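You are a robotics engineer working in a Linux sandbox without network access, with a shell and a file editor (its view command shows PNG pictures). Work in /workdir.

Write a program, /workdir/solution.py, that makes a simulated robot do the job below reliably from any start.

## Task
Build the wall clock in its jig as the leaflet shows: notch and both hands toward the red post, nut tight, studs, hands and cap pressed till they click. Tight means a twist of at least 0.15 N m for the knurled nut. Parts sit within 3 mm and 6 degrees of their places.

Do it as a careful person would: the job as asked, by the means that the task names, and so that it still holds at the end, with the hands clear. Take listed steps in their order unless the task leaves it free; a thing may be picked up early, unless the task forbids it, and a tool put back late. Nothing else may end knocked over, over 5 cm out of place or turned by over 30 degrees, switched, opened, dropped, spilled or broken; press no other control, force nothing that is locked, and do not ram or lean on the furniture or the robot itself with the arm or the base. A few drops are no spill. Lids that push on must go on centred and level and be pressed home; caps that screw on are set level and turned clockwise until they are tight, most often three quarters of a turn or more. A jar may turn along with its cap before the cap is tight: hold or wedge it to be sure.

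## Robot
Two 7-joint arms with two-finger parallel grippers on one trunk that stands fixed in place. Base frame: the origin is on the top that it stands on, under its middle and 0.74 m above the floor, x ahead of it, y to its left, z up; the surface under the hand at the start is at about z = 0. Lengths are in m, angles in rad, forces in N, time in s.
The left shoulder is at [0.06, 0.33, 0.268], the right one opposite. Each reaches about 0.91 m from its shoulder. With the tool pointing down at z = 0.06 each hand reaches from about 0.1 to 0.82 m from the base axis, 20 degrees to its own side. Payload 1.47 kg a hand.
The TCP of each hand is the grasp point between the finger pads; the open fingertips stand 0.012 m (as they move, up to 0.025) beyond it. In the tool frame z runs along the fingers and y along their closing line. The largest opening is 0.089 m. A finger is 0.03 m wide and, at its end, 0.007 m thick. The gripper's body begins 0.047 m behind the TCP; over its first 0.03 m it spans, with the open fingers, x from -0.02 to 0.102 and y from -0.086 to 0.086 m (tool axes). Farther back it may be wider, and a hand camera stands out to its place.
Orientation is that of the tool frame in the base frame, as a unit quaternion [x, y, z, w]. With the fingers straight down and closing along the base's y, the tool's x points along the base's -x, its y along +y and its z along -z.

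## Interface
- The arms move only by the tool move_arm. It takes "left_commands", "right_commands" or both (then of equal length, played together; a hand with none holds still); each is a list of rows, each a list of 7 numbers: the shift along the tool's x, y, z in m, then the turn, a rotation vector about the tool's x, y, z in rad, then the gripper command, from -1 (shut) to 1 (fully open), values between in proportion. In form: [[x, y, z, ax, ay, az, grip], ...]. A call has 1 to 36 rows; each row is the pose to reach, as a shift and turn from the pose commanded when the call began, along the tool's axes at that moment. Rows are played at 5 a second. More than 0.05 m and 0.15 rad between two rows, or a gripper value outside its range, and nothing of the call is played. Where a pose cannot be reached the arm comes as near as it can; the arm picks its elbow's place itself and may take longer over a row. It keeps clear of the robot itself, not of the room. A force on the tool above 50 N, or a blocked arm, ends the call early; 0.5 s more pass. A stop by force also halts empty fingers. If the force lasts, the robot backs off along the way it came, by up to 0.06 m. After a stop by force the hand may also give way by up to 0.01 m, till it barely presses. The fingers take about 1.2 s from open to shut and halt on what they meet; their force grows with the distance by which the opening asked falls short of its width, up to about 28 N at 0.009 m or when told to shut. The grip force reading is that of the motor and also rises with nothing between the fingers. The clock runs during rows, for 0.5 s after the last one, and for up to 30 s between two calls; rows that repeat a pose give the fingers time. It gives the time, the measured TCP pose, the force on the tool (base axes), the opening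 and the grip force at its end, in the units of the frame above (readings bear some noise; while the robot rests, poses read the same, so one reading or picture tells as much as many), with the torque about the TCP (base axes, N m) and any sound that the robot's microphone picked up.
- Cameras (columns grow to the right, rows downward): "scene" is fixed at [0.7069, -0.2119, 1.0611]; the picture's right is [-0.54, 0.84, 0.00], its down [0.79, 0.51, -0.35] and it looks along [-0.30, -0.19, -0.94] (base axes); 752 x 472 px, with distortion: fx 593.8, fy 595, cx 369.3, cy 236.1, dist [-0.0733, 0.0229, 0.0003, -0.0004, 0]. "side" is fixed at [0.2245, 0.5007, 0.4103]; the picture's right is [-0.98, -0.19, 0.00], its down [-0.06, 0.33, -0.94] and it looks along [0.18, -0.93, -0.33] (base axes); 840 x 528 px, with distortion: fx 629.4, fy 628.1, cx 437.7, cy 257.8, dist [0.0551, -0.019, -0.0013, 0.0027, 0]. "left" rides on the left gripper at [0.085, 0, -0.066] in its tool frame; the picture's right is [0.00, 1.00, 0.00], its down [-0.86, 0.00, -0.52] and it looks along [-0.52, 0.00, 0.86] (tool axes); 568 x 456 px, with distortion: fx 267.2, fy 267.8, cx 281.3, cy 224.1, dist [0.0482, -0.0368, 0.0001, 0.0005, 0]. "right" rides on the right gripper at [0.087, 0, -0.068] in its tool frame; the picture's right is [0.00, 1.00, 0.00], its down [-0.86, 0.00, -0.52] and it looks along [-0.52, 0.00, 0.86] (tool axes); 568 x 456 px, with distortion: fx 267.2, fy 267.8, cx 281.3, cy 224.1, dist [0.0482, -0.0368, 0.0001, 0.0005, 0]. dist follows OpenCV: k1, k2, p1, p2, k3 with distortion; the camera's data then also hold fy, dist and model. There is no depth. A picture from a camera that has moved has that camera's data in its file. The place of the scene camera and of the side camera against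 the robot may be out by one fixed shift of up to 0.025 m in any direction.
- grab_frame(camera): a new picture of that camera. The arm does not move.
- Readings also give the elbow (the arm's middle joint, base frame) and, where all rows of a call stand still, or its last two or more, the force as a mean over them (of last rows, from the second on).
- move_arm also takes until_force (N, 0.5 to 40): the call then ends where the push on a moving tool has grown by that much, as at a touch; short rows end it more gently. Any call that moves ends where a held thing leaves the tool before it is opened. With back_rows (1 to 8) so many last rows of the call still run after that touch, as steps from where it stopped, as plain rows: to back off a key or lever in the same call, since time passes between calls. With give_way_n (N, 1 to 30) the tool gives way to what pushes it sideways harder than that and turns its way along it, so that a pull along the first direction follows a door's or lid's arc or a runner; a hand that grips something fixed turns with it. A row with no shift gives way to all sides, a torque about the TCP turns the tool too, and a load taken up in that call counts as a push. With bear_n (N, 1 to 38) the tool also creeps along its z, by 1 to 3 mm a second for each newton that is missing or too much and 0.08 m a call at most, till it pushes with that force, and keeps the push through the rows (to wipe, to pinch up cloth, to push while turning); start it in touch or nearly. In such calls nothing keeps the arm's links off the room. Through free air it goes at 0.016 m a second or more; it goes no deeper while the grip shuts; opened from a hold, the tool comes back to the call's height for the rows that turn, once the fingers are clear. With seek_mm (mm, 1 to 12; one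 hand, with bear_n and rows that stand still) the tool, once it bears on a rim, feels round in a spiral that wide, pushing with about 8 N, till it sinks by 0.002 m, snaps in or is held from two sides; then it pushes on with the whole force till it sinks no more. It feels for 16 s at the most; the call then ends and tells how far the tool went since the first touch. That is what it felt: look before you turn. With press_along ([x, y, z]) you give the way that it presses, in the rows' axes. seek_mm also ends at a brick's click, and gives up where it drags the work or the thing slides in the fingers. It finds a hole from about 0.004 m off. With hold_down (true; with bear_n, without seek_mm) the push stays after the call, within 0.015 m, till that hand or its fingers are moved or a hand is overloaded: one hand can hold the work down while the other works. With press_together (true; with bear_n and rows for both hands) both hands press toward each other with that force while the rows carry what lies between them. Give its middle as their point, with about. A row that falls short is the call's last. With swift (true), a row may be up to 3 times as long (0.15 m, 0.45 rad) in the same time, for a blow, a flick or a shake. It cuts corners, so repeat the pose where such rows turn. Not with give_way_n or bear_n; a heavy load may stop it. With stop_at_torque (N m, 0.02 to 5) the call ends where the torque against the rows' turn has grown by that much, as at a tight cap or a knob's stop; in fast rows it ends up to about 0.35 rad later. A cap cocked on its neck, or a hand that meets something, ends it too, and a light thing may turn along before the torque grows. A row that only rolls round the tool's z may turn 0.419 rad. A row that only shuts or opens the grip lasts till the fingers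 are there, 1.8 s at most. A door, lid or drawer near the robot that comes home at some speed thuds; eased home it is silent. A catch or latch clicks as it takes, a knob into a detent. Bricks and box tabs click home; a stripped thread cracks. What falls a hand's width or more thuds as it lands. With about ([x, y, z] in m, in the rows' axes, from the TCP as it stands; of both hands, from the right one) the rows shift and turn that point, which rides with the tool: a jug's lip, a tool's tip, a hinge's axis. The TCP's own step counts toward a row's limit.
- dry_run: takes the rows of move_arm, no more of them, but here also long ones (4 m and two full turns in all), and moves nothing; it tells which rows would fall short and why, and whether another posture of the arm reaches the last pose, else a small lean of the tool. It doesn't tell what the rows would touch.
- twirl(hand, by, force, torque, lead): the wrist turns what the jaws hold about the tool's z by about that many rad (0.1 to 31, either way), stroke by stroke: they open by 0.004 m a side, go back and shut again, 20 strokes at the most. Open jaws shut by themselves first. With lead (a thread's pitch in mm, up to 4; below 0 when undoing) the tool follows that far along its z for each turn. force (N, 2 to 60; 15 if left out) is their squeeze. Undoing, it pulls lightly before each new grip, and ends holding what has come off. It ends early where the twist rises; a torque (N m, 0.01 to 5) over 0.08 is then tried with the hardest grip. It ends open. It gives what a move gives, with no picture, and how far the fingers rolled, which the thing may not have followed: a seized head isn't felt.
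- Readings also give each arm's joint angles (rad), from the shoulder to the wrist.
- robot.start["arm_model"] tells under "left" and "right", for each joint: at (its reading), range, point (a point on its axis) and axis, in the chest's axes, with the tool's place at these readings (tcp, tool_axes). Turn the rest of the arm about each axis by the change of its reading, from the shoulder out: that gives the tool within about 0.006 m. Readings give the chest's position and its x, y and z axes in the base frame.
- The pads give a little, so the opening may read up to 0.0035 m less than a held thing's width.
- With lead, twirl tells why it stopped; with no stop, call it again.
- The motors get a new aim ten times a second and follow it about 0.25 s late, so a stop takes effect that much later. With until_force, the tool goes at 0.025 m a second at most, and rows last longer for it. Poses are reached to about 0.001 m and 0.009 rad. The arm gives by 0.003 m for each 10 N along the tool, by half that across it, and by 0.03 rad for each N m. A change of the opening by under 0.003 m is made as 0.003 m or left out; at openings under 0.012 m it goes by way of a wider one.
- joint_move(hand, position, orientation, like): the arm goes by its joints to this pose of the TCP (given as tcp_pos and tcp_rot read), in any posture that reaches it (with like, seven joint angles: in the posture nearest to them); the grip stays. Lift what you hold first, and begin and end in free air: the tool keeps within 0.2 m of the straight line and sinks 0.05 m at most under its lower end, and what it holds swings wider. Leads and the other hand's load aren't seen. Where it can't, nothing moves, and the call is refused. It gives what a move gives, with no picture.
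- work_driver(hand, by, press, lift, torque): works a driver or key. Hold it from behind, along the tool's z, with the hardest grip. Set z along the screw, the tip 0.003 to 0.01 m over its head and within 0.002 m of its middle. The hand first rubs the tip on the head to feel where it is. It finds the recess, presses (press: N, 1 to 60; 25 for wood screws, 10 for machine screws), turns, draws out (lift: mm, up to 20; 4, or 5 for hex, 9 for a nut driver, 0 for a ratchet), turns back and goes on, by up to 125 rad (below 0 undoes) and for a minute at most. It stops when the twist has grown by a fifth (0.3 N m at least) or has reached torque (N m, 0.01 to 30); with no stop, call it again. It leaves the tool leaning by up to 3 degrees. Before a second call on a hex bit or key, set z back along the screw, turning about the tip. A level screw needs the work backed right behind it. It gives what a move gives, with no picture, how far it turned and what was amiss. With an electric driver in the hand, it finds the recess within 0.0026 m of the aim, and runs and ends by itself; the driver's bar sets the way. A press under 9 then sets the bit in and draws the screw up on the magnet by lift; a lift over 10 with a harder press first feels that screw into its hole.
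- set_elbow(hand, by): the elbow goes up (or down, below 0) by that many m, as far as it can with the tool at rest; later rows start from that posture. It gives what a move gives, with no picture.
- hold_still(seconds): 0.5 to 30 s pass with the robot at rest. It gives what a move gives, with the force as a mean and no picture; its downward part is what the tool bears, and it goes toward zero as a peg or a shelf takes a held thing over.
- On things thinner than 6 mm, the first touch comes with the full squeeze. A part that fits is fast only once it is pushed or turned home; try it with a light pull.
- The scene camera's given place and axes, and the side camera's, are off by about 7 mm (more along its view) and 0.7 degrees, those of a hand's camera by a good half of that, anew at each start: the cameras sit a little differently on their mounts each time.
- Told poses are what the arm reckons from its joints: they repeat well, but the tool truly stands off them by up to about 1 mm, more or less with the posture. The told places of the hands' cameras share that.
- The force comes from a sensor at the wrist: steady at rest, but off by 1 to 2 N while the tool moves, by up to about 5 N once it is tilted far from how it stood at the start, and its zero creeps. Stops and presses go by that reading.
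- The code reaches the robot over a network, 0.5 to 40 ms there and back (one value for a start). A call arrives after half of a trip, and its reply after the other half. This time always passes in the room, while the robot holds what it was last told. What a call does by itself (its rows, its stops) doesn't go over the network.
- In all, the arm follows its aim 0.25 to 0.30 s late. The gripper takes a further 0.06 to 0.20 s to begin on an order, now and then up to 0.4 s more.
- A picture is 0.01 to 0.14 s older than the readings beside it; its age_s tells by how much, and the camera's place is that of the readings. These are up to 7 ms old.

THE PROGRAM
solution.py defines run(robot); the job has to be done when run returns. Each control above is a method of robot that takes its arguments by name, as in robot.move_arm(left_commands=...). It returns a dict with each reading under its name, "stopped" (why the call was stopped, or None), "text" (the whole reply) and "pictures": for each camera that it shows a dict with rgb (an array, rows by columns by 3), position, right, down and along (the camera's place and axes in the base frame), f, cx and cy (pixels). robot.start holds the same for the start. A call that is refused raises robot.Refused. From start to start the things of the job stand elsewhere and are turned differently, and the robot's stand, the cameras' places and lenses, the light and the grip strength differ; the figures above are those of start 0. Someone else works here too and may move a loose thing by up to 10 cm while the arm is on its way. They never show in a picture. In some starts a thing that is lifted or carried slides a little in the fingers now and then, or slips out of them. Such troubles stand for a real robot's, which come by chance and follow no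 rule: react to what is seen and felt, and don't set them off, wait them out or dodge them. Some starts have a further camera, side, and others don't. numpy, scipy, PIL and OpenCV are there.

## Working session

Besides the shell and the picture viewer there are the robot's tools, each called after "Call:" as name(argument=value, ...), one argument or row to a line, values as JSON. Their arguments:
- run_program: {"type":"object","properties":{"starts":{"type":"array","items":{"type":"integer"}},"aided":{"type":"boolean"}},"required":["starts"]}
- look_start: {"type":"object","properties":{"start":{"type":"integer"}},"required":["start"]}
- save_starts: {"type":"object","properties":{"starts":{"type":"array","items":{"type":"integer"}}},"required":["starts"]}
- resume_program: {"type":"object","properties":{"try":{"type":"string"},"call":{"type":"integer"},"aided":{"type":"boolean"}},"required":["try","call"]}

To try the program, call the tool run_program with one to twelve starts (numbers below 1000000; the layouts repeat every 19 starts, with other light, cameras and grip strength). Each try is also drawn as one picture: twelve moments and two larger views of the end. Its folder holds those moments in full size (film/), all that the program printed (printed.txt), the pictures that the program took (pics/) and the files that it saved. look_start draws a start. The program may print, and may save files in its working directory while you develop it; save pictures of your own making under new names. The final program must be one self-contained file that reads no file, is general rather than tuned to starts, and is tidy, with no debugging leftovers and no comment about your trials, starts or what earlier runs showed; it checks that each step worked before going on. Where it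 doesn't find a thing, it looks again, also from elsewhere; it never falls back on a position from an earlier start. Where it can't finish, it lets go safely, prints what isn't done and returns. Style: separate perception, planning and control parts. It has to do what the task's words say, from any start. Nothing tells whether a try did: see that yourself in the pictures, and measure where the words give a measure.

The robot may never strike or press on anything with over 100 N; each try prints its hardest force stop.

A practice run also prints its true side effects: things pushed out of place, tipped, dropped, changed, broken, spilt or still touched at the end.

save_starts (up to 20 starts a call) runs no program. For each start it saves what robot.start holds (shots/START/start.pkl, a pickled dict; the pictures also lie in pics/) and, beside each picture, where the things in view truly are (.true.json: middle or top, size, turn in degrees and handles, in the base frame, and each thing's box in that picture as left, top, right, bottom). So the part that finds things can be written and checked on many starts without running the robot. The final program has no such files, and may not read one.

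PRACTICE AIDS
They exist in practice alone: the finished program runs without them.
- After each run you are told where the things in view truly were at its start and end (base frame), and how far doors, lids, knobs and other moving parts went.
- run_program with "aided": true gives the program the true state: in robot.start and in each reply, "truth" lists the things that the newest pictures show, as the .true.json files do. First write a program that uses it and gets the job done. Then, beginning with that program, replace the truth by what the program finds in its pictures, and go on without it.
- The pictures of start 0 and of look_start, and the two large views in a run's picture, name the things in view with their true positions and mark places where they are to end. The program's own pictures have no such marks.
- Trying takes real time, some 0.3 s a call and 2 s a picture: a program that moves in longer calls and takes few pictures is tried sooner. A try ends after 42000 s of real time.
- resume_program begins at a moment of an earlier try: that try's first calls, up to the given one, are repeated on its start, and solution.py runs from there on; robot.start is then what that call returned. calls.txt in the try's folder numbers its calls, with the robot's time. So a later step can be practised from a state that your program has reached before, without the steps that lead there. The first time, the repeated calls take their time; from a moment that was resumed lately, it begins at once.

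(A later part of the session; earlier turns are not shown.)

```bash
cd /workdir && cat src/50_job.py
```

```text
# ======================================================================================================================
# The job
# ======================================================================================================================

def find_jig(arms, pictures):
    """A first guess at the jig's pose. Where it doesn't show, the hands go up, turn and look again."""
    for attempt in range(5):
        found = []
        for camera, picture in pictures.items():
            view = View(picture, tool=arms[camera].pose if camera in arms else None)
            score, pose = search([view], JIG_MARKS, (-0.1, -0.85), (0.9, 0.85), np.arange(36) * np.pi / 18)[0]
            found.append((score + 0.2 * (camera in arms and score > 0.6), pose))
        score, pose = max(found, key=lambda result: result[0])
        log('jig', score, pose[:2, 3], np.degrees(yaw_of(pose)))  #DBG
        if score > 0.6:
            return pose
        for arm in arms.values():
            outward = np.sign(arm.kinematics.shoulder[1])
            arm.move(turned(shifted(arm.aim, 0.03 * Z), arm.aim[:3, 3], 0.6 * outward * Z), until_force=8)
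            arm.wait()
        pictures = {camera: arms["left"].picture(camera) for camera in pictures}
    raise Trouble("the jig was not found")


def park(idle, working, bench):
    """Takes the idle arm out of the way and enters it on the bench's map."""
    shoulder = idle.kinematics.shoulder
    centres, radii = working.kinematics.balls(working.posture, gripper_balls(FULL_OPENING)[-12:])
    bench.other_arm = [Ball(centre, radius + 0.02) for centre, radius in zip(centres[0], radii)]
    poses = [hand_down(shoulder * (1, 1, 0) + 0.25 * heading(yaw) + 0.42 * Z, yaw + np.pi + turn)
             for yaw in np.radians(np.arange(-120, 121, 20)) for turn in (-0.8, 0.8)]
    gaps = np.array([np.linalg.norm(pose[:3, 3] - place(bench.jig, (0, -0.25, 0.4))) for pose in poses])
    Rig(idle, bench).go([[pose] for pose in poses], 0.03, 10 * np.maximum(0.72 - gaps, 0))
    centres, radii = idle.kinematics.balls(idle.posture, np.array([(0, 0, z, 0.11) for z in (-0.05, -0.15, -0.25)]))
    bench.other_arm = [Ball(*ball) for ball in zip(centres[0], radii)] + [Column(shoulder, 0.1, 0, 0.37)]
    working.reply = idle.reply


class Job:
    """The steps of the leaflet. Each raises Trouble if it has not worked, and may then be tried again."""

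    HOVER = SHAFT_TIP + 0.022  # height of a part's underside while it is lined up with the shaft
    TIGHT = 0.22  # N m

    def __init__(self, robot):
        self.robot = robot
        self.arm = self.bench = self.rig = self.scout = None
        self.open_holes = list(range(4))
        self.unclicked = []

    def steps(self):
        return [("finding the jig and the parts", self.get_bearings),
                ("making room", self.make_room),
                ("measuring the shaft", lambda: self.scout.sight_shaft(MOVEMENT_TOP + 0.003)),
                ("the hanger", lambda: self.lay_on(HANGER)),
                ("the rubber washer", lambda: self.lay_on(RUBBER)),
                ("the clock face", self.mount_face),
                ("the brass washer", lambda: self.lay_on(BRASS)),
                ("putting the nut on", self.start_nut),
                ("tightening the nut", self.tighten_nut),
                *[(f"hour stud {number}", self.mount_stud) for number in range(1, 5)],
                ("the hour hand", lambda: self.mount_hand(HOUR)),
                ("the minute hand", lambda: self.mount_hand(MINUTE)),
                ("the cap", self.mount_cap)]

    # Preparing

    def get_bearings(self):
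        """Finds the jig, picks the arm that works, calibrates its camera and finds the other things."""
        if self.arm is None:
            arms = {side: Arm(self.robot, side) for side in ("left", "right")}
            self.bench = bench = Bench(find_jig(arms, self.robot.start["pictures"]))
            self.arm, idle = sorted(arms.values(), key=lambda arm: np.linalg.norm(arm.kinematics.shoulder - bench.jig[:3, 3]))
            self.rig = Rig(self.arm, bench)
            self.scout = Scout(self.rig)
            _watch_over(self)  #DBG
            park(idle, self.arm, bench)
            self.arm.set_opening(0.03)
        self.scout.take_stock(self.scout.calibrate())

    def make_room(self):
        """Moves the loose parts away that the hand would run into, or that the mounted face would cover."""
        bench = self.bench
        pinch = self.choose_pinch()
        passes = [(tool, Pinch.OPENING) for tool in pinch.chain(bench.face, bench.face_seat)]
        passes += [(grasp.tool, grasp.width + grasp.gap) for part, pose in bench.waiting.items()
                   for grasp in part_grasps(part, pose, bench.things(part))[:2]]
        bench.reserve(passes)
        tries = {}
        for _ in range(16):
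            items = [item for item in bench.loose if bench.in_the_way(item) and tries.get(item, 0) < 2]
            if not items:
                return
            item = min(items, key=lambda item: tries.get(item, 0))
            tries[item] = tries.get(item, 0) + 1
            try:
                if self.still_there(item) and bench.in_the_way(item):
                    self.lay_aside(item)
            except Trouble as trouble:
                log('TROUBLE making room', trouble)  #DBG
                self.recover()

    def choose_pinch(self):
        """The best way to take the face to the jig. If there is none, the face is first turned on its stand."""
        rig, bench = self.rig, self.bench

        def rate(chains):
            return rig.rate(chains, 0.002, Pinch.OPENING, bench.room() + bench.things(bench.face) + bench.other_arm)[0]

        pinches = [Pinch(angle, side) for angle in np.radians(np.arange(20, 341, 5)) for side in (1, -1)]
        pinches = [pinches[index] for index in np.flatnonzero(np.isfinite(rate([pinch.ending(bench.face_seat) for pinch in pinches])))]
        for _ in range(4):
            self.scout.measure_face()
            chains = [pinch.chain(bench.face, bench.face_seat) for pinch in pinches]
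            costs = rate(chains)
            if np.isfinite(costs).any():
                costs += [2.0 * bench.crowding(chain, Pinch.OPENING) for chain in chains]
                log('pinch', np.degrees(pinches[np.argmin(costs)].angle), pinches[np.argmin(costs)].side, np.sort(costs)[:5])  #DBG
                return pinches[np.argmin(costs)]
            turns = np.radians([20, -20, 30, -30, 40, -40, 55, -55, 75, -75, 110, -110, 150, -150])
            counts = [np.isfinite(rate([pinch.chain(bench.face @ flat_pose(0, 0, turn), bench.face_seat) for pinch in pinches])).sum() for turn in turns]
            log('turn', counts)  #DBG
            if not max(counts):
                break
            self.turn_face(np.clip(turns[np.argmax(counts - np.abs(turns))], -1, 1))
        raise Trouble("the arm cannot take the face by its rim")

    def turn_face(self, angle):
        """Turns the face on its stand, with a finger in its notch."""
        arm, face = self.arm, self.bench.face
        arm.set_opening(0.05)
        ways = list(itertools.product((1, -1), (0, np.pi)))
        chains = [[notch_hook(face, share * angle, height, *way) for share, height in ((0, 0.02), (0.5, 0.007), (1, 0.007))] for way in ways]
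        way = ways[self.rig.reach(chains, "the notch of the face", margin=0.002)]
        arm.move(notch_hook(face, 0, 0.004, *way), until_force=5)
        if arm.move(notch_hook(face, 0, -0.007, *way), stride=0.002, until_force=3):
            arm.play([notch_hook(face, share * angle, -0.007, *way) for share in np.linspace(0, 1, 18)[1:]])
        arm.shift(0.035 * Z)

    # Loose parts

    def still_there(self, item):
        """Measures a loose part; if it has gone, finds it again and tells that it had."""
        if self.scout.inspect(item):
            return True
        self.scout.lose(item)
        self.scout.look_for(item.body, item.centre)
        return False

    def take_item(self, item, grasps, margin):
        """Takes a loose part in the best of the grasps and tells whether the arm could reach any."""
        rig, bench = self.rig, self.bench
        approached = rig.approach(grasps, item, margin) if grasps else None
        if approached is None:
            return False
        grasp, views = approached
        pose, mismatch = relocate_item(views, item, rig.screens() + bench.neighbours(item)) or (item.pose, 0.0)
        log('relocate', mm((pose - item.pose)[:3, 3]), np.degrees(turn_of(pose @ inverse(item.pose))), mismatch)  #DBG
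        _tell(rig, item.body, pose)  #DBG
        if mismatch > 1.5 * MISMATCH_LIMIT:
            raise Trouble(f"the {item.body.name} has moved")
        try:
            rig.take(grasp.following(item.pose, pose), item.body, pose)
        finally:
            if rig.load is not None or rig.dropped is not None:
                bench.loose.remove(item)
        return True

    def lay_aside(self, item):
        """Puts a loose part down at an open spot, in the way in which it has to be taken to be mounted."""
        rig, bench = self.rig, self.bench
        solids = bench.obstacles(item) + self.arm.planner.no_hand_zone
        if not any(self.take_item(item, shifting_grasps(item, bench.level_under(item), gap, solids), 0.0) for gap in (0.008, 0.004, 0.002)):
            raise Trouble(f"the fingers cannot get at a {item.body.name}")
        self.put_away()

    def put_away(self):
        rig, bench, body = self.rig, self.bench, self.rig.load.thing
        rig.rise(0.06)
        spots = bench.free_spots(rig.load_pose[:3, 3], self.arm.kinematics.shoulder)[:40:4]
        options = [(flat_pose(*spot[:2], yaw) @ tool, rank + 0.1 * order) for order, spot in enumerate(spots) for yaw in ALL_ROUND[::2]
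                   for rank, tool in enumerate(setting_down(body, rig.load.held))]
        pose = rig.set_down([tool for tool, _ in options], bias=np.array([bias for _, bias in options]))
        bench.loose.append(Item(body, pose))

    def fetch(self, body):
        """Gets a loose part into the hand, in a grasp in which it can be mounted."""
        bench = self.bench
        for _ in range(5):
            if not any(item.body is body for item in bench.loose):
                self.scout.look_for(body)
            item = max((item for item in bench.loose if item.body is body), key=lambda item: -item.attempts + bench.elbow_room(item))
            item.attempts += 1
            if not self.still_there(item):
                continue
            if self.take_item(item, mounting_grasps(item, bench.level_under(item)), 0.002):
                self.rig.rise(0.06)
                return
            self.lay_aside(item)
        raise Trouble(f"no {body.name} could be taken")

    # Parts that go on the shaft

    def take_part(self, part):
        """Gets a flat part into the hand from where it waits."""
        rig, bench = self.rig, self.bench
        guess = bench.waiting[part]
        grasps = part_grasps(part, guess, bench.obstacles(part))
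        later = [min(rig.rate(self.shaft_chains(part, inverse(grasp.tool) @ guess)[::3], 0.0, grasp.width)[0]) for grasp in grasps[:14]]
        approached = rig.approach(grasps[:14], part, -0.001, np.array(later))
        if approached is None:
            raise Trouble(f"the arm found no way to the {part.name}")
        grasp, views = approached
        pose, support = fit_outline(views, part_outline(part), guess, (), (0.003, 0.003, 0.001, 1e-6, 1e-6, 0.04 if part.blade else 1e-6), 7)
        log('part', part.name, mm(place(inverse(guess), pose[:3, 3])), np.degrees(yaw_of(inverse(guess) @ pose)), support, 'lean', np.degrees(np.arccos(-grasp.tool[2, 2])))  #DBG
        _tell(rig, part, pose)  #DBG
        if support < 0.5:
            rig.rise(0.1)
            self.scout.enter_board(self.scout.survey())
            raise Trouble(f"the {part.name} is not in its place on the board")
        if bench.dial is None:
            self.scout.align_scene_camera()
        del bench.waiting[part]
        rig.take(grasp.following(guess, pose), part, pose, squeeze=0.0185 if part is RUBBER else 0.0)
        rig.rise(0.07)

    def shaft_chains(self, part, held):
        """The ways for the tool to bring a part, held like this, down over the shaft."""
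        return [[self.bench.shaft @ flat_pose(0, 0, turn, z) @ inverse(held) for z in (self.HOVER, SHAFT_TIP + 0.008)]
                for turn in ([0.0] if part.blade else ALL_ROUND)]

    def thread(self, part):
        """Lowers the part in the hand over the shaft."""
        rig, bench = self.rig, self.bench
        turn = ALL_ROUND[rig.reach(self.shaft_chains(part, rig.load.held), "the shaft", margin=0.002)]
        self.scout.sight_load()
        search = HoleSearch(shaft_barriers(part.hole, part.seat), (0.0005, 0.0005, 0.0))
        rig.insert(bench.shaft @ flat_pose(0, 0, turn, part.seat), search, SHAFT_TIP + 0.003, seek=part is not HANGER)

    def check_on_shaft(self, part):
        """Lifts the hand off a part that it has let go, and makes sure by sight that the part lies on its seat."""
        self.rig.rise(SHAFT_TIP + 0.015)
        views = self.scout.sight_shaft(part.seat + part.height + 0.001)
        seat = shifted(self.bench.shaft, part.seat * Z)
        pose, support = fit_outline(views, part_outline(part), seat, jig_solids(self.bench.shaft)[3:4], (0.001, 0.001, 0.002, 1e-6, 1e-6, 0.06 if part.blade else 1e-6), 4)
        log('seated', part.name, mm(place(inverse(seat), pose[:3, 3])), np.degrees(yaw_of(inverse(seat) @ pose)), support)  #DBG
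        _tell(self.rig, part, seat)  #DBG

    def lay_on(self, part):
        if part not in self.bench.waiting:
            raise Trouble(f"the {part.name} is lost")
        self.take_part(part)
        self.thread(part)
        self.rig.release(0.006)
        self.check_on_shaft(part)

    def mount_face(self):
        rig, arm, bench = self.rig, self.arm, self.bench
        pinch = self.choose_pinch()
        self.scout.align_scene_camera()
        face, seat = bench.face, bench.face_seat
        arm.set_opening(Pinch.OPENING)
        chain = pinch.chain(face, seat)
        rig.reach([chain], "the rim of the face", margin=0.002, solids=bench.obstacles(face))
        arm.move(pinch.scoop(face, 0), stride=0.003, until_force=4)
        if np.linalg.norm((arm.pose - pinch.scoop(face, 0))[:3, 3]) > 0.005:
            arm.move(chain[0])
            raise Trouble("the fingers ran into the rim of the face")
        arm.play([pinch.scoop(face, share) for share in np.linspace(0, 1, 13)[1:]])
        arm.set_opening(0)
        arm.wait(0.5)
        if not 0.002 < arm.opening < 0.008:
            arm.set_opening(Pinch.OPENING)
            arm.play([pinch.scoop(face, share) for share in np.linspace(1, 0, 13)[1:]])
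            arm.move(chain[0])
            raise Trouble("the fingers missed the rim of the face")
        arm.lost_load = False
        rig.load = Load(FACE, inverse(pinch.tool(np.eye(4))) @ make_pose(-FACE_THICKNESS * Z), arm.opening, arm.pose)
        arm.move(chain[3], stride=0.012, swing=0.04)
        rig.check_load()
        arm.move(chain[5], stride=0.02, swing=0.06, about=rig.load.held[:3, 3])
        rig.check_load()
        self.scout.sight_held_face()
        barriers = shaft_barriers(FACE.hole, FACE.seat) + [(RED_POST_TOP + 0.001, RED_POST[0], NOTCH_HALF_WIDTH - RED_POST_RADIUS)]
        rig.insert(seat, HoleSearch(barriers, (0.0008, 0.0008, 0.006)), SHAFT_TIP + 0.004, force=1.5, tries=16)
        rig.release()
        arm.move(arm.aim @ make_pose(-0.026 * Z), stride=0.005)
        arm.shift(0.07 * Z)
        bench.face, bench.reserved, bench.dial = None, [], shifted(seat, FACE_THICKNESS * Z)
        self.check_face()

    def check_face(self):
        bench = self.bench
        dial, support = self.scout.measure_dial(self.rig.look_twice(bench.jig[:3, 3] + 0.11 * Z, 0.18, (1.3, 1.1), name='dial'))
        _tell(self.rig, 'face', dial)  #DBG
        error = inverse(shifted(bench.face_seat, FACE_THICKNESS * Z)) @ dial
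        if support < 0.5 or np.linalg.norm(error[:3, 3]) > 0.0035 or np.linalg.norm(turn_of(error)) > 0.05:
            raise Trouble("the face does not lie on its seat")
        bench.dial = flat_pose(*dial[:2, 3], yaw_of(dial), bench.dial[2, 3])

    def start_nut(self):
        self.fetch(NUT_BODY)
        self.thread(NUT)
        self.rig.load = None

    def tighten_nut(self):
        """Runs the nut down until the twist rises, and tries it once more with the wrist."""
        arm, bench = self.arm, self.bench
        for _ in range(8):
            room = lowest_corner(arm.pose) - bench.dial[2, 3] - 0.004
            arm.call("twirl", None, hand=arm.side, by=31, lead=1.0 if room > 0.002 else 0.0, torque=self.TIGHT)
            if arm.reply["stopped"] and "twist" in arm.reply["stopped"]:
                arm.set_opening(0)
                arm.wait(0.5)
                gripped, before = abs(arm.opening - NUT_BODY.width) < 0.004, arm.pose
                stopped = arm.play(arm.line(arm.aim @ make_pose(turn=0.25 * Z), swing=0.015), stop_at_torque=0.19)["stopped"]
                log('nut check', gripped, stopped, np.degrees(turn_of(inverse(before) @ arm.pose)), arm.reading('wrist_torque'))  #DBG
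                arm.set_opening(NUT_BODY.width + 0.01)
                if gripped and stopped:
                    bench.fittings.append(Column(bench.shaft[:2, 3], NUT.radius, NUT.seat, NUT.seat + NUT.height))
                    self.check_on_shaft(NUT)
                    self.check_face()
                    return
        raise Trouble("the nut did not get tight")

    def mount_hand(self, part):
        self.lay_on(part)
        self.bench.fittings += part_solids(part, shifted(self.bench.shaft, part.seat * Z))
        self.click(part.name, self.bench.shaft[:3, 3] + (part.seat + part.height + 0.001) * Z, 0.0065)
        self.check_on_shaft(part)

    def mount_cap(self):
        self.fetch(CAP_BODY)
        self.thread(CAP)
        self.rig.release()
        self.check_on_shaft(CAP)
        self.rig.rise(CAP.seat + CAP.height + 0.015)
        self.click(CAP.name, self.bench.shaft[:3, 3] + (CAP.seat + CAP.height + 0.001) * Z, 0.0)
        self.check_on_shaft(CAP)

    def click(self, name, top, opening):
        """Presses a part until it clicks, unless it has clicked on its way in."""
        snaps = self.rig.snaps_at_take
        yaws = yaw_of(self.arm.aim) + ALL_ROUND
        if not any(self.arm.snaps > snaps or self.rig.press_home(top, opening, yaws) for _ in range(3)):
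            self.unclicked.append(name)
            log('UNCLICKED', name)  #DBG

    # Studs. They lie on their sides, so a level hand sets them in; it reaches only some holes, and a hand
    # from above takes them on from there.

    def hole(self, index, turn=0.0):
        """The pose of a stud in a hole; its x points outward, and then turned by `turn`."""
        return self.bench.dial @ make_pose(STUD_HOLES[index]) @ flat_pose(0, 0, index * np.pi / 2 + turn)

    def mount_stud(self):
        rig, bench = self.rig, self.bench
        self.fetch(STUD_BODY)
        held = rig.load.held
        rig.load.held = held @ flat_pose(0, 0, np.pi * (held[2, 0] > 0))
        self.scout.sight_load()
        ways = list(itertools.product(self.open_holes, np.radians(np.arange(-72, 73, 12))))
        chains = [[self.hole(*way) @ make_pose((back, 0, height)) @ inverse(rig.load.held)
                   for back, height in ((0.03, 0.022), (0, 0.02), (0, 0.004))] for way in ways]
        index, turn = ways[rig.reach(chains, "a hole for a stud", margin=0.001)]
        measured, (dial, support) = bench.dial, self.scout.measure_dial([rig.view('aim')])
        _tell(rig, STUD_BODY, rig.load_pose)  #DBG
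        shift = place(dial, STUD_HOLES[index]) - place(measured, STUD_HOLES[index]) if support > 0.5 else np.zeros(3)
        self.arm.move(shifted(self.hole(index, turn), 0.017 * Z) @ inverse(rig.load.held))
        self.set_stud(shifted(self.hole(index, turn), shift), 0.0006)
        others = [other for other in self.open_holes if other != index]
        if others:
            index = self.move_stud(index, others[0])
        self.open_holes.remove(index)
        top = self.hole(index)[:3, 3] + (STUD_BODY.height + 0.001) * Z
        bench.fittings.append(Column(top, STUD_BODY.width / 2, bench.dial[2, 3], top[2]))
        self.click(f"the stud at {3 * (4 - index)} o'clock", top, 0.0)
        rig.view('pressed'); _tell(rig, STUD_BODY, self.hole(index))  #DBG

    def set_stud(self, seat, spread):
        search = HoleSearch([(seat[2, 3] + STUD_PIN, 0.0, 0.0008)], (spread, spread, 0.0))
        self.rig.insert(seat, search, seat[2, 3] + STUD_PIN + 0.003)
        self.rig.release()
        self.arm.shift(0.03 * Z)

    def move_stud(self, source, target):
        """Takes a stud from above out of one hole and sets it into another."""
        rig, arm = self.rig, self.arm
        pose, way = shifted(self.hole(source), 0.001 * Z), (self.hole(target) - self.hole(source))[:3, 3]
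        grasps = [Grasp(fingers_at(pose[:3, 3] + 0.002 * Z, yaw), STUD_BODY.width, 0.012, spare=None) for yaw in ALL_ROUND + yaw_of(pose)]
        arm.set_opening(grasps[0].width + grasps[0].gap)
        self.bench.fittings.append(Column(pose[:2, 3], 0.008, 0, pose[2, 3] + STUD_BODY.height))
        chains = [[grasp.back(0.04), shifted(grasp.back(0.045), way), shifted(grasp.back(0.001), way)] for grasp in grasps]
        try:
            grasp = grasps[rig.reach(chains, "a stud in the face", margin=0.001)]
        finally:
            self.bench.fittings.pop()
        rig.view('station'); _tell(rig, STUD_BODY, pose)  #DBG
        rig.take(grasp, STUD_BODY, pose)
        rig.rise(SHAFT_TIP + 0.016)
        arm.shift(way)
        self.scout.sight_load()
        self.set_stud(shifted(pose, way - 0.001 * Z), 0.0004)
        return target

    # The whole

    def recover(self):
        """After a step has failed: puts down what the hand holds, and lifts the hand clear."""
        rig = self.rig
        if rig is None:
            return
        rig.rise(SHAFT_TIP + 0.025)
        if rig.dropped is not None:
            (thing, point), rig.dropped = rig.dropped, None
            log('DROPPED', thing.name, 'at', mm(place(inverse(self.bench.jig), point)))  #DBG
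            self.arm.wait(2); self.arm.set_opening(0.03); rig.look_twice(point * (1, 1, 0) + 0.04 * Z, 0.24, (1.35, 1.1), name='dropped'); _tell(rig, thing, make_pose(point))  #DBG
            if isinstance(thing, Body):
                self.scout.missing.append(thing)
                self.scout.look_for(thing, point)
        if rig.load is not None and isinstance(rig.load.thing, Body):
            self.put_away()
        elif rig.load is not None:
            part, origin = rig.load.thing, rig.load.origin
            self.bench.waiting[part] = rig.set_down([origin])
        rig.rise(SHAFT_TIP + 0.025)

    def build(self):
        """Does the steps in turn, and tells what is not done."""
        steps = self.steps()
        for number, (name, step) in enumerate(steps):
            if number < _LOG.get('from', 0): continue  #DBG
            _save(self, number, name)  #DBG
            for attempt in range(4):
                try:
                    step()
                    break
                except Trouble as trouble:
                    log('TROUBLE', name, trouble)  #DBG
                    if _LOG.get('strict'): raise  #DBG
                    try: self.recover()  #DBG
                    except Trouble as second: log('TROUBLE in recover', second)  #DBG
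                    if attempt == 2 and number > 0: log('SKIPPED', name); print('SKIPPED', name, trouble); break  #DBG
                    if attempt == 3:
                        return [f"{name}: {trouble}"] + [later for later, _ in steps[number + 1:]]
        self.rig.rise(0.2)
        return [f"{name}: no click was heard" for name in self.unclicked]


def run(robot):
    for shortfall in Job(robot).build():
        print("Not done:", shortfall)
```

```bash
cd /workdir && cat src/00_head.py src/10_models.py
```

```text
"""Builds the wall clock in its jig with the arm that stands nearer to it.

The file has five parts: geometry and the kit's dimensions, perception, planning, control and the job itself.
Lengths are in metres, angles in radians, forces in newtons. A pose is a 4 x 4 matrix in the base frame.
"""
import copy
import itertools
from dataclasses import dataclass, replace
from functools import cached_property

import cv2
import numpy as np
from scipy import ndimage
from scipy.optimize import least_squares
from scipy.spatial.transform import Rotation
import pickle, time, traceback  #DBG
np.set_printoptions(precision=4, suppress=True, linewidth=250)  #DBG
_LOG = {'file': None, 'n': 0, 't0': time.time(), 't': 0, 'calls': 0}  #DBG
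def log(*a):  #DBG
    if _LOG['file'] is None: _LOG['file'] = open('log.txt', 'w', buffering=1)  #DBG
    print('[%d %.0f %.0f]' % (_LOG['calls'], _LOG['t'], time.time() - _LOG['t0']), *a, file=_LOG['file'])  #DBG
def _watch(limit):  #DBG
    import threading, os, ctypes  #DBG
    main = threading.get_ident()  #DBG
    def bark():  #DBG
        time.sleep(limit); log('WATCHDOG'); ctypes.pythonapi.PyThreadState_SetAsyncExc(ctypes.c_ulong(main), ctypes.py_object(KeyboardInterrupt)); time.sleep(60); os._exit(3)  #DBG
    threading.Thread(target=bark, daemon=True).start()  #DBG
def mm(v): return np.round(np.asarray(v, float) * 1e3, 2)  #DBG

# ======================================================================================================================
# Geometry
# ======================================================================================================================

X, Y, Z = np.eye(3)


class Trouble(Exception):
    """A step could not be done."""


def unit(vector):
    vector = np.asarray(vector, float)
    return vector / np.linalg.norm(vector, axis=-1, keepdims=True)


def wrap(angle):
    return (angle + np.pi) % (2 * np.pi) - np.pi


def make_pose(position=(0, 0, 0), turn=None):
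    """The pose with this position and this turn, given as a matrix or as a rotation vector."""
    pose = np.eye(4)
    pose[:3, 3] = position
    if turn is not None:
        turn = np.asarray(turn, float)
        pose[:3, :3] = turn if turn.ndim == 2 else cv2.Rodrigues(turn)[0]
    return pose


def flat_pose(x, y, yaw=0.0, z=0.0):
    return make_pose((x, y, z), yaw * Z)


def inverse(pose):
    return make_pose(-pose[:3, :3].T @ pose[:3, 3], pose[:3, :3].T)


def place(pose, points):
    """Points given in the frame of a pose, expressed in the frame that the pose is given in."""
    return np.asarray(points, float) @ pose[:3, :3].T + pose[:3, 3]


def shifted(pose, shift):
    return make_pose(shift) @ pose


def turned(pose, point, turn):
    """The pose turned by a rotation vector about a point."""
    point = np.asarray(point, float)
    return make_pose(point, turn) @ make_pose(-point) @ pose


def turn_of(pose):
    return Rotation.from_matrix(pose[..., :3, :3]).as_rotvec()


def yaw_of(pose):
    return np.arctan2(pose[1, 0], pose[0, 0])


def heading(yaw):
    return np.array([np.cos(yaw), np.sin(yaw), 0.0])


def hand_down(position, yaw, lean=0.0):
    """A tool pose with the fingers down and the camera on the side `yaw`; with `lean` the wrist goes that way too."""
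    return flat_pose(*position[:2], yaw, position[2]) @ make_pose(turn=lean * Y) @ make_pose(turn=np.pi * X)


@dataclass
class Box:
    pose: np.ndarray
    half: np.ndarray

    @classmethod
    def spanning(cls, frame, low, high):
        low, high = np.array(low, float), np.array(high, float)
        return cls(frame @ make_pose((low + high) / 2), (high - low) / 2)

    def distance(self, points):
        over = np.abs((points - self.pose[:3, 3]) @ self.pose[:3, :3]) - self.half
        return np.linalg.norm(np.maximum(over, 0), axis=-1) + np.minimum(over.max(-1), 0)

    def crossing(self, start, ways, margin):
        """Where the lines start + t * way enter and leave the solid, grown by the margin."""
        start, ways = (start - self.pose[:3, 3]) @ self.pose[:3, :3], ways @ self.pose[:3, :3] + 1e-12
        ends = np.stack([(side * (self.half + margin) - start) / ways for side in (-1, 1)])
        return ends.min(0).max(-1), ends.max(0).min(-1)


@dataclass
class Column:
    """An upright cylinder."""
    centre: np.ndarray
    radius: float
    low: float
    high: float

    def distance(self, points):
        side = np.hypot(points[..., 0] - self.centre[0], points[..., 1] - self.centre[1]) - self.radius
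        ends = np.maximum(self.low - points[..., 2], points[..., 2] - self.high)
        return np.hypot(np.maximum(side, 0), np.maximum(ends, 0)) + np.minimum(np.maximum(side, ends), 0)

    def crossing(self, start, ways, margin):
        enter, leave = round_crossing(start[:2] - self.centre[:2], ways[..., :2], self.radius + margin)
        ends = np.stack([(height - start[2]) / (ways[..., 2] + 1e-12) for height in (self.low - margin, self.high + margin)])
        return np.maximum(enter, ends.min(0)), np.minimum(leave, ends.max(0))


@dataclass
class Ball:
    centre: np.ndarray
    radius: float

    def distance(self, points):
        return np.linalg.norm(points - self.centre, axis=-1) - self.radius

    def crossing(self, start, ways, margin):
        return round_crossing(start - self.centre, ways, self.radius + margin)


def round_crossing(start, ways, radius):
    """Where lines enter and leave a circle or sphere about the origin; they leave first if they miss it."""
    square = (ways * ways).sum(-1) + 1e-18
    nearest = -(ways @ start) / square
    excess = nearest ** 2 - (start @ start - radius ** 2) / square
    half = np.sign(excess) * np.sqrt(np.abs(excess))
    return nearest - half, nearest + half


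def hidden(solids, eye, points, margin):
    """Which points have a solid, grown by the margin, between them and the eye."""
    blocked = np.zeros(np.shape(points)[:-1], bool)
    for solid in solids:
        enter, leave = solid.crossing(eye, points - eye, margin)
        blocked |= (enter < leave) & (enter < 1) & (enter > 0)
    return blocked


def distance_to(solids, points):
    nearest = np.full(np.shape(points)[:-1], np.inf)
    for solid in solids:
        nearest = np.minimum(nearest, solid.distance(points))
    return nearest


# ----------------------------------------------------------------------------------------------------------------------
# Dimensions. The jig's frame lies on the table under the shaft, with x toward the red post.
# ----------------------------------------------------------------------------------------------------------------------

PLATE_LOW, PLATE_HIGH = (-0.07, -0.07, 0.0), (0.115, 0.07, 0.01)
POSTS = [(x, y) for x in (-0.055, 0.055) for y in (-0.055, 0.055)]
POST_RADIUS, POST_TOP = 0.0059, 0.0663
RED_POST, RED_POST_RADIUS, RED_POST_TOP = (0.098, 0.0), 0.0039, 0.08
HOUSING_HALF, POCKET_HALF, HOUSING_TOP = 0.0358, 0.0288, 0.057
MOVEMENT_HALF, MOVEMENT_TOP = 0.028, 0.061
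SHAFT_STEPS = [(0.004, 0.085), (0.0027, 0.093), (0.0018, 0.1), (0.0012, 0.105)]  # radius and top of each step
THREAD_TOP, SHAFT_TIP = SHAFT_STEPS[0][1], SHAFT_STEPS[-1][1]

BOARD_HALF, BOARD_TOP, RIDGE_TOP = (0.08, 0.125), 0.014, 0.022
BOARD_HOLES = [(-0.058, y) for y in (0.052, 0.0, -0.052, -0.104)]
RIDGES = [((0.052, y), 0.003) for y in (0.102, 0.058, -0.01, -0.052)]  # middle and half width; all are 0.036 long
RIDGES += [((-0.005, y), 0.005) for y in (0.1, 0.048)] + [((-0.005, y), 0.003) for y in (-0.063, -0.103)]

FACE_RADIUS, FACE_THICKNESS = 0.1, 0.006
NOTCH_ROOT, NOTCH_HALF_WIDTH = 0.093, 0.005
STUD_HOLES = [0.08 * heading(quarter * np.pi / 2) for quarter in range(4)]
STAND_RADIUS, STAND_TOP = 0.045, 0.04

LEAFLET_HALF_WIDTH, LEAFLET_TOP, LEAFLET_SLOPE = 0.21, 0.265, 0.62  # its frame lies under its lower edge


@dataclass(frozen=True)
class Part:
    """A part that goes on the shaft. Its frame lies in its underside, at the hole, with x toward its long end."""
    name: str
    radius: float
    hole: float
    height: float
    seat: float  # height of its underside in the finished clock
    slot: tuple = None  # x, y and yaw on the parts board
    tips: float = 0.0  # how high above its underside the fingertips should stand
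    blade: tuple = ()  # half of the outline of its long end
    grips: tuple = (0.0,)  # the places along its x where it can be taken, the best first


HANGER = Part("hanger", 0.01, 0.0043, 0.002, 0.061, (-0.005, -0.062, -np.pi / 2), -0.002,
              ((-0.01, 0.004), (-0.004, 0.01), (0.046, 0.01), (0.052, 0.004)), (0.021, 0.032, 0.044, 0.008))
RUBBER = Part("rubber washer", 0.0105, 0.0044, 0.003, 0.063, (-0.005, 0.1, 0.0), -0.002)
BRASS = Part("brass washer", 0.01, 0.0043, 0.002, 0.072, (-0.005, 0.048, 0.0), -0.003)
NUT = Part("nut", 0.0125, 0.004, 0.009, 0.074)
HOUR = Part("hour hand", 0.007, 0.0026, 0.007, 0.086, (0.052, 0.09, -np.pi / 2), 0.001,
            ((-0.015, 0.0043), (0.004, 0.003), (0.036, 0.0055), (0.051, 0.0)))
MINUTE = Part("minute hand", 0.007, 0.00175, 0.007, 0.093, (0.052, -0.02, -np.pi / 2), 0.001,
              ((-0.015, 0.0043), (0.004, 0.003), (0.05, 0.004), (0.071, 0.0)))
CAP = Part("cap", 0.0065, 0.0015, 0.011, 0.1)
FACE = Part("clock face", FACE_RADIUS, 0.0046, FACE_THICKNESS, 0.066)
BOARD_PARTS = (HANGER, RUBBER, BRASS, HOUR, MINUTE)


@dataclass(frozen=True)
class Body:
    """A small turned part that lies about loose: convex pieces, each given as rings of radius and height."""
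    name: str
    pieces: tuple

    def rings(self, piece):
        angles = np.arange(24) * np.pi / 12
        return np.array([(radius * np.cos(angle), radius * np.sin(angle), z) for radius, z in piece for angle in angles])

    def underside(self, pose):
        return min(place(pose, self.rings(piece))[:, 2].min() for piece in self.pieces)

    @property
    def width(self):
        return 2 * max(radius for radius, _ in self.pieces[0])

    @property
    def height(self):
        return max(z for _, z in self.pieces[0])

    @property
    def middle(self):
        return self.height / 2 * Z

    @property
    def reach(self):
        return max(np.hypot(radius, z - self.middle[2]) for piece in self.pieces for radius, z in piece)


STUD_PIN = 0.006
STUD_BODY = Body("stud", (((0.006, 0.0), (0.006, 0.0088), (0.0048, 0.01), (0.005, 0.0012)),
                          ((0.0024, 0.0), (0.0024, -0.0046), (0.0013, -0.006))))
NUT_BODY = Body("nut", (((0.0125, 0.0), (0.0125, 0.009)),))
CAP_BODY = Body("cap", (((0.0065, 0.0), (0.0065, 0.009), (0.0045, 0.011), (0.005, 0.002)),))


@dataclass(eq=False)
class Item:
    """A loose part and where it lies."""
    body: Body
    pose: np.ndarray
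    attempts: int = 0

    @property
    def centre(self):
        return place(self.pose, self.body.middle)

    @property
    def axis(self):
        return self.pose[:3, 2]

    @property
    def ball(self):
        return Ball(self.centre, self.body.reach)


@dataclass
class Load:
    """What the hand holds: a Part or a Body, its pose in the tool frame, the opening, and where the tool took it."""
    thing: object
    held: np.ndarray
    width: float
    origin: np.ndarray

    def balls(self):
        """Spheres that fill it, in the tool frame."""
        thing = self.thing
        if isinstance(thing, Body):
            rows = [(0, 0, thing.height / 2, thing.height / 2)]
        else:
            rows = [(x, 0, 0.003, 0.004) for x in np.arange(thing.blade[0][0], thing.blade[-1][0], 0.008)] if thing.blade else []
        rows = np.reshape(rows, (-1, 4))
        return np.c_[place(self.held, rows[:, :3]), rows[:, 3]]


CAMERA_PLACE, CAMERA_SLANT = (0.086, 0.0, -0.067), 0.543  # in the tool frame; it looks past the fingertips
FULL_OPENING = 0.089
FINGER_HALF_WIDTH = 0.015


def fingertip(opening):
    """How far the fingertips stand beyond the TCP."""
    return float(np.interp(opening, [0, 0.008, 0.025, 0.04, 0.06, 0.089], [0.0244, 0.025, 0.0252, 0.0241, 0.021, 0.0124]))


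def gripper_balls(opening):
    """Spheres that fill the gripper, in the tool frame; those of the fingers come first."""
    tip, half = fingertip(opening), opening / 2
    rows = []
    for side, (back, radius) in itertools.product((-1, 1), ((0.003, 0.0035), (0.009, 0.0035), (0.018, 0.006),
                                                           (0.027, 0.006), (0.036, 0.006), (0.045, 0.008))):
        rows += [(x, side * (half + radius), tip - back, radius)
                 for x in np.linspace(-1, 1, 6 if radius < 0.005 else 4) * (FINGER_HALF_WIDTH - 0.85 * radius)]
    joint, knuckle = np.array([half + 0.01, tip - 0.055]), np.array([0.043 + 0.362 * opening, -0.043 - 0.36 * opening])
    for side, x, share in itertools.product((-1, 1), (-0.006, 0.006), np.linspace(0, 1, 4)):
        y, z = joint + share * (knuckle - joint)
        rows.append((x, side * y, z, 0.01))
    rows += [(x, y, -0.063, 0.013) for x in (-0.01, 0.01) for y in (-0.036, -0.012, 0.012, 0.036)]
    rows += [(0, y, z, 0.028) for y in (-0.021, 0.021) for z in (-0.085, -0.11, -0.135)]
    rows += [(-0.043, y, z, 0.012) for y in (-0.007, 0.007) for z in (-0.093, -0.117)]
    rows += [(0.087, 0, -0.087, 0.023), (0.058, 0, -0.112, 0.012)]
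    rows += [(0, 0, z, 0.04) for z in (-0.17, -0.21, -0.25)]
    return np.array(rows)


def jig_solids(jig):
    return [Box.spanning(jig, PLATE_LOW, PLATE_HIGH),
            Box.spanning(jig, (-HOUSING_HALF, -HOUSING_HALF, 0), (HOUSING_HALF, HOUSING_HALF, HOUSING_TOP)),
            Box.spanning(jig, (-MOVEMENT_HALF, -MOVEMENT_HALF, 0), (MOVEMENT_HALF, MOVEMENT_HALF, MOVEMENT_TOP)),
            Column(jig[:2, 3], 0.004, 0, SHAFT_TIP),
            Column(place(jig, (*RED_POST, 0)), RED_POST_RADIUS, 0, RED_POST_TOP),
            *[Column(place(jig, (*post, 0)), POST_RADIUS, 0, POST_TOP) for post in POSTS]]


def board_solids(board):
    return [Box.spanning(board, (-BOARD_HALF[0], -BOARD_HALF[1], 0), (*BOARD_HALF, BOARD_TOP)),
            *[Box.spanning(board, (x - 0.018, y - half, 0), (x + 0.018, y + half, RIDGE_TOP)) for (x, y), half in RIDGES]]


def part_solids(part, pose):
    solids = [Column(pose[:2, 3], part.radius, pose[2, 3], pose[2, 3] + part.height)]
    if part.blade:
        xs, ys = zip(*part.blade)
        solids.append(Box.spanning(pose, (min(xs), -max(ys), 0), (max(xs), max(ys), 0.002)))
    return solids
```

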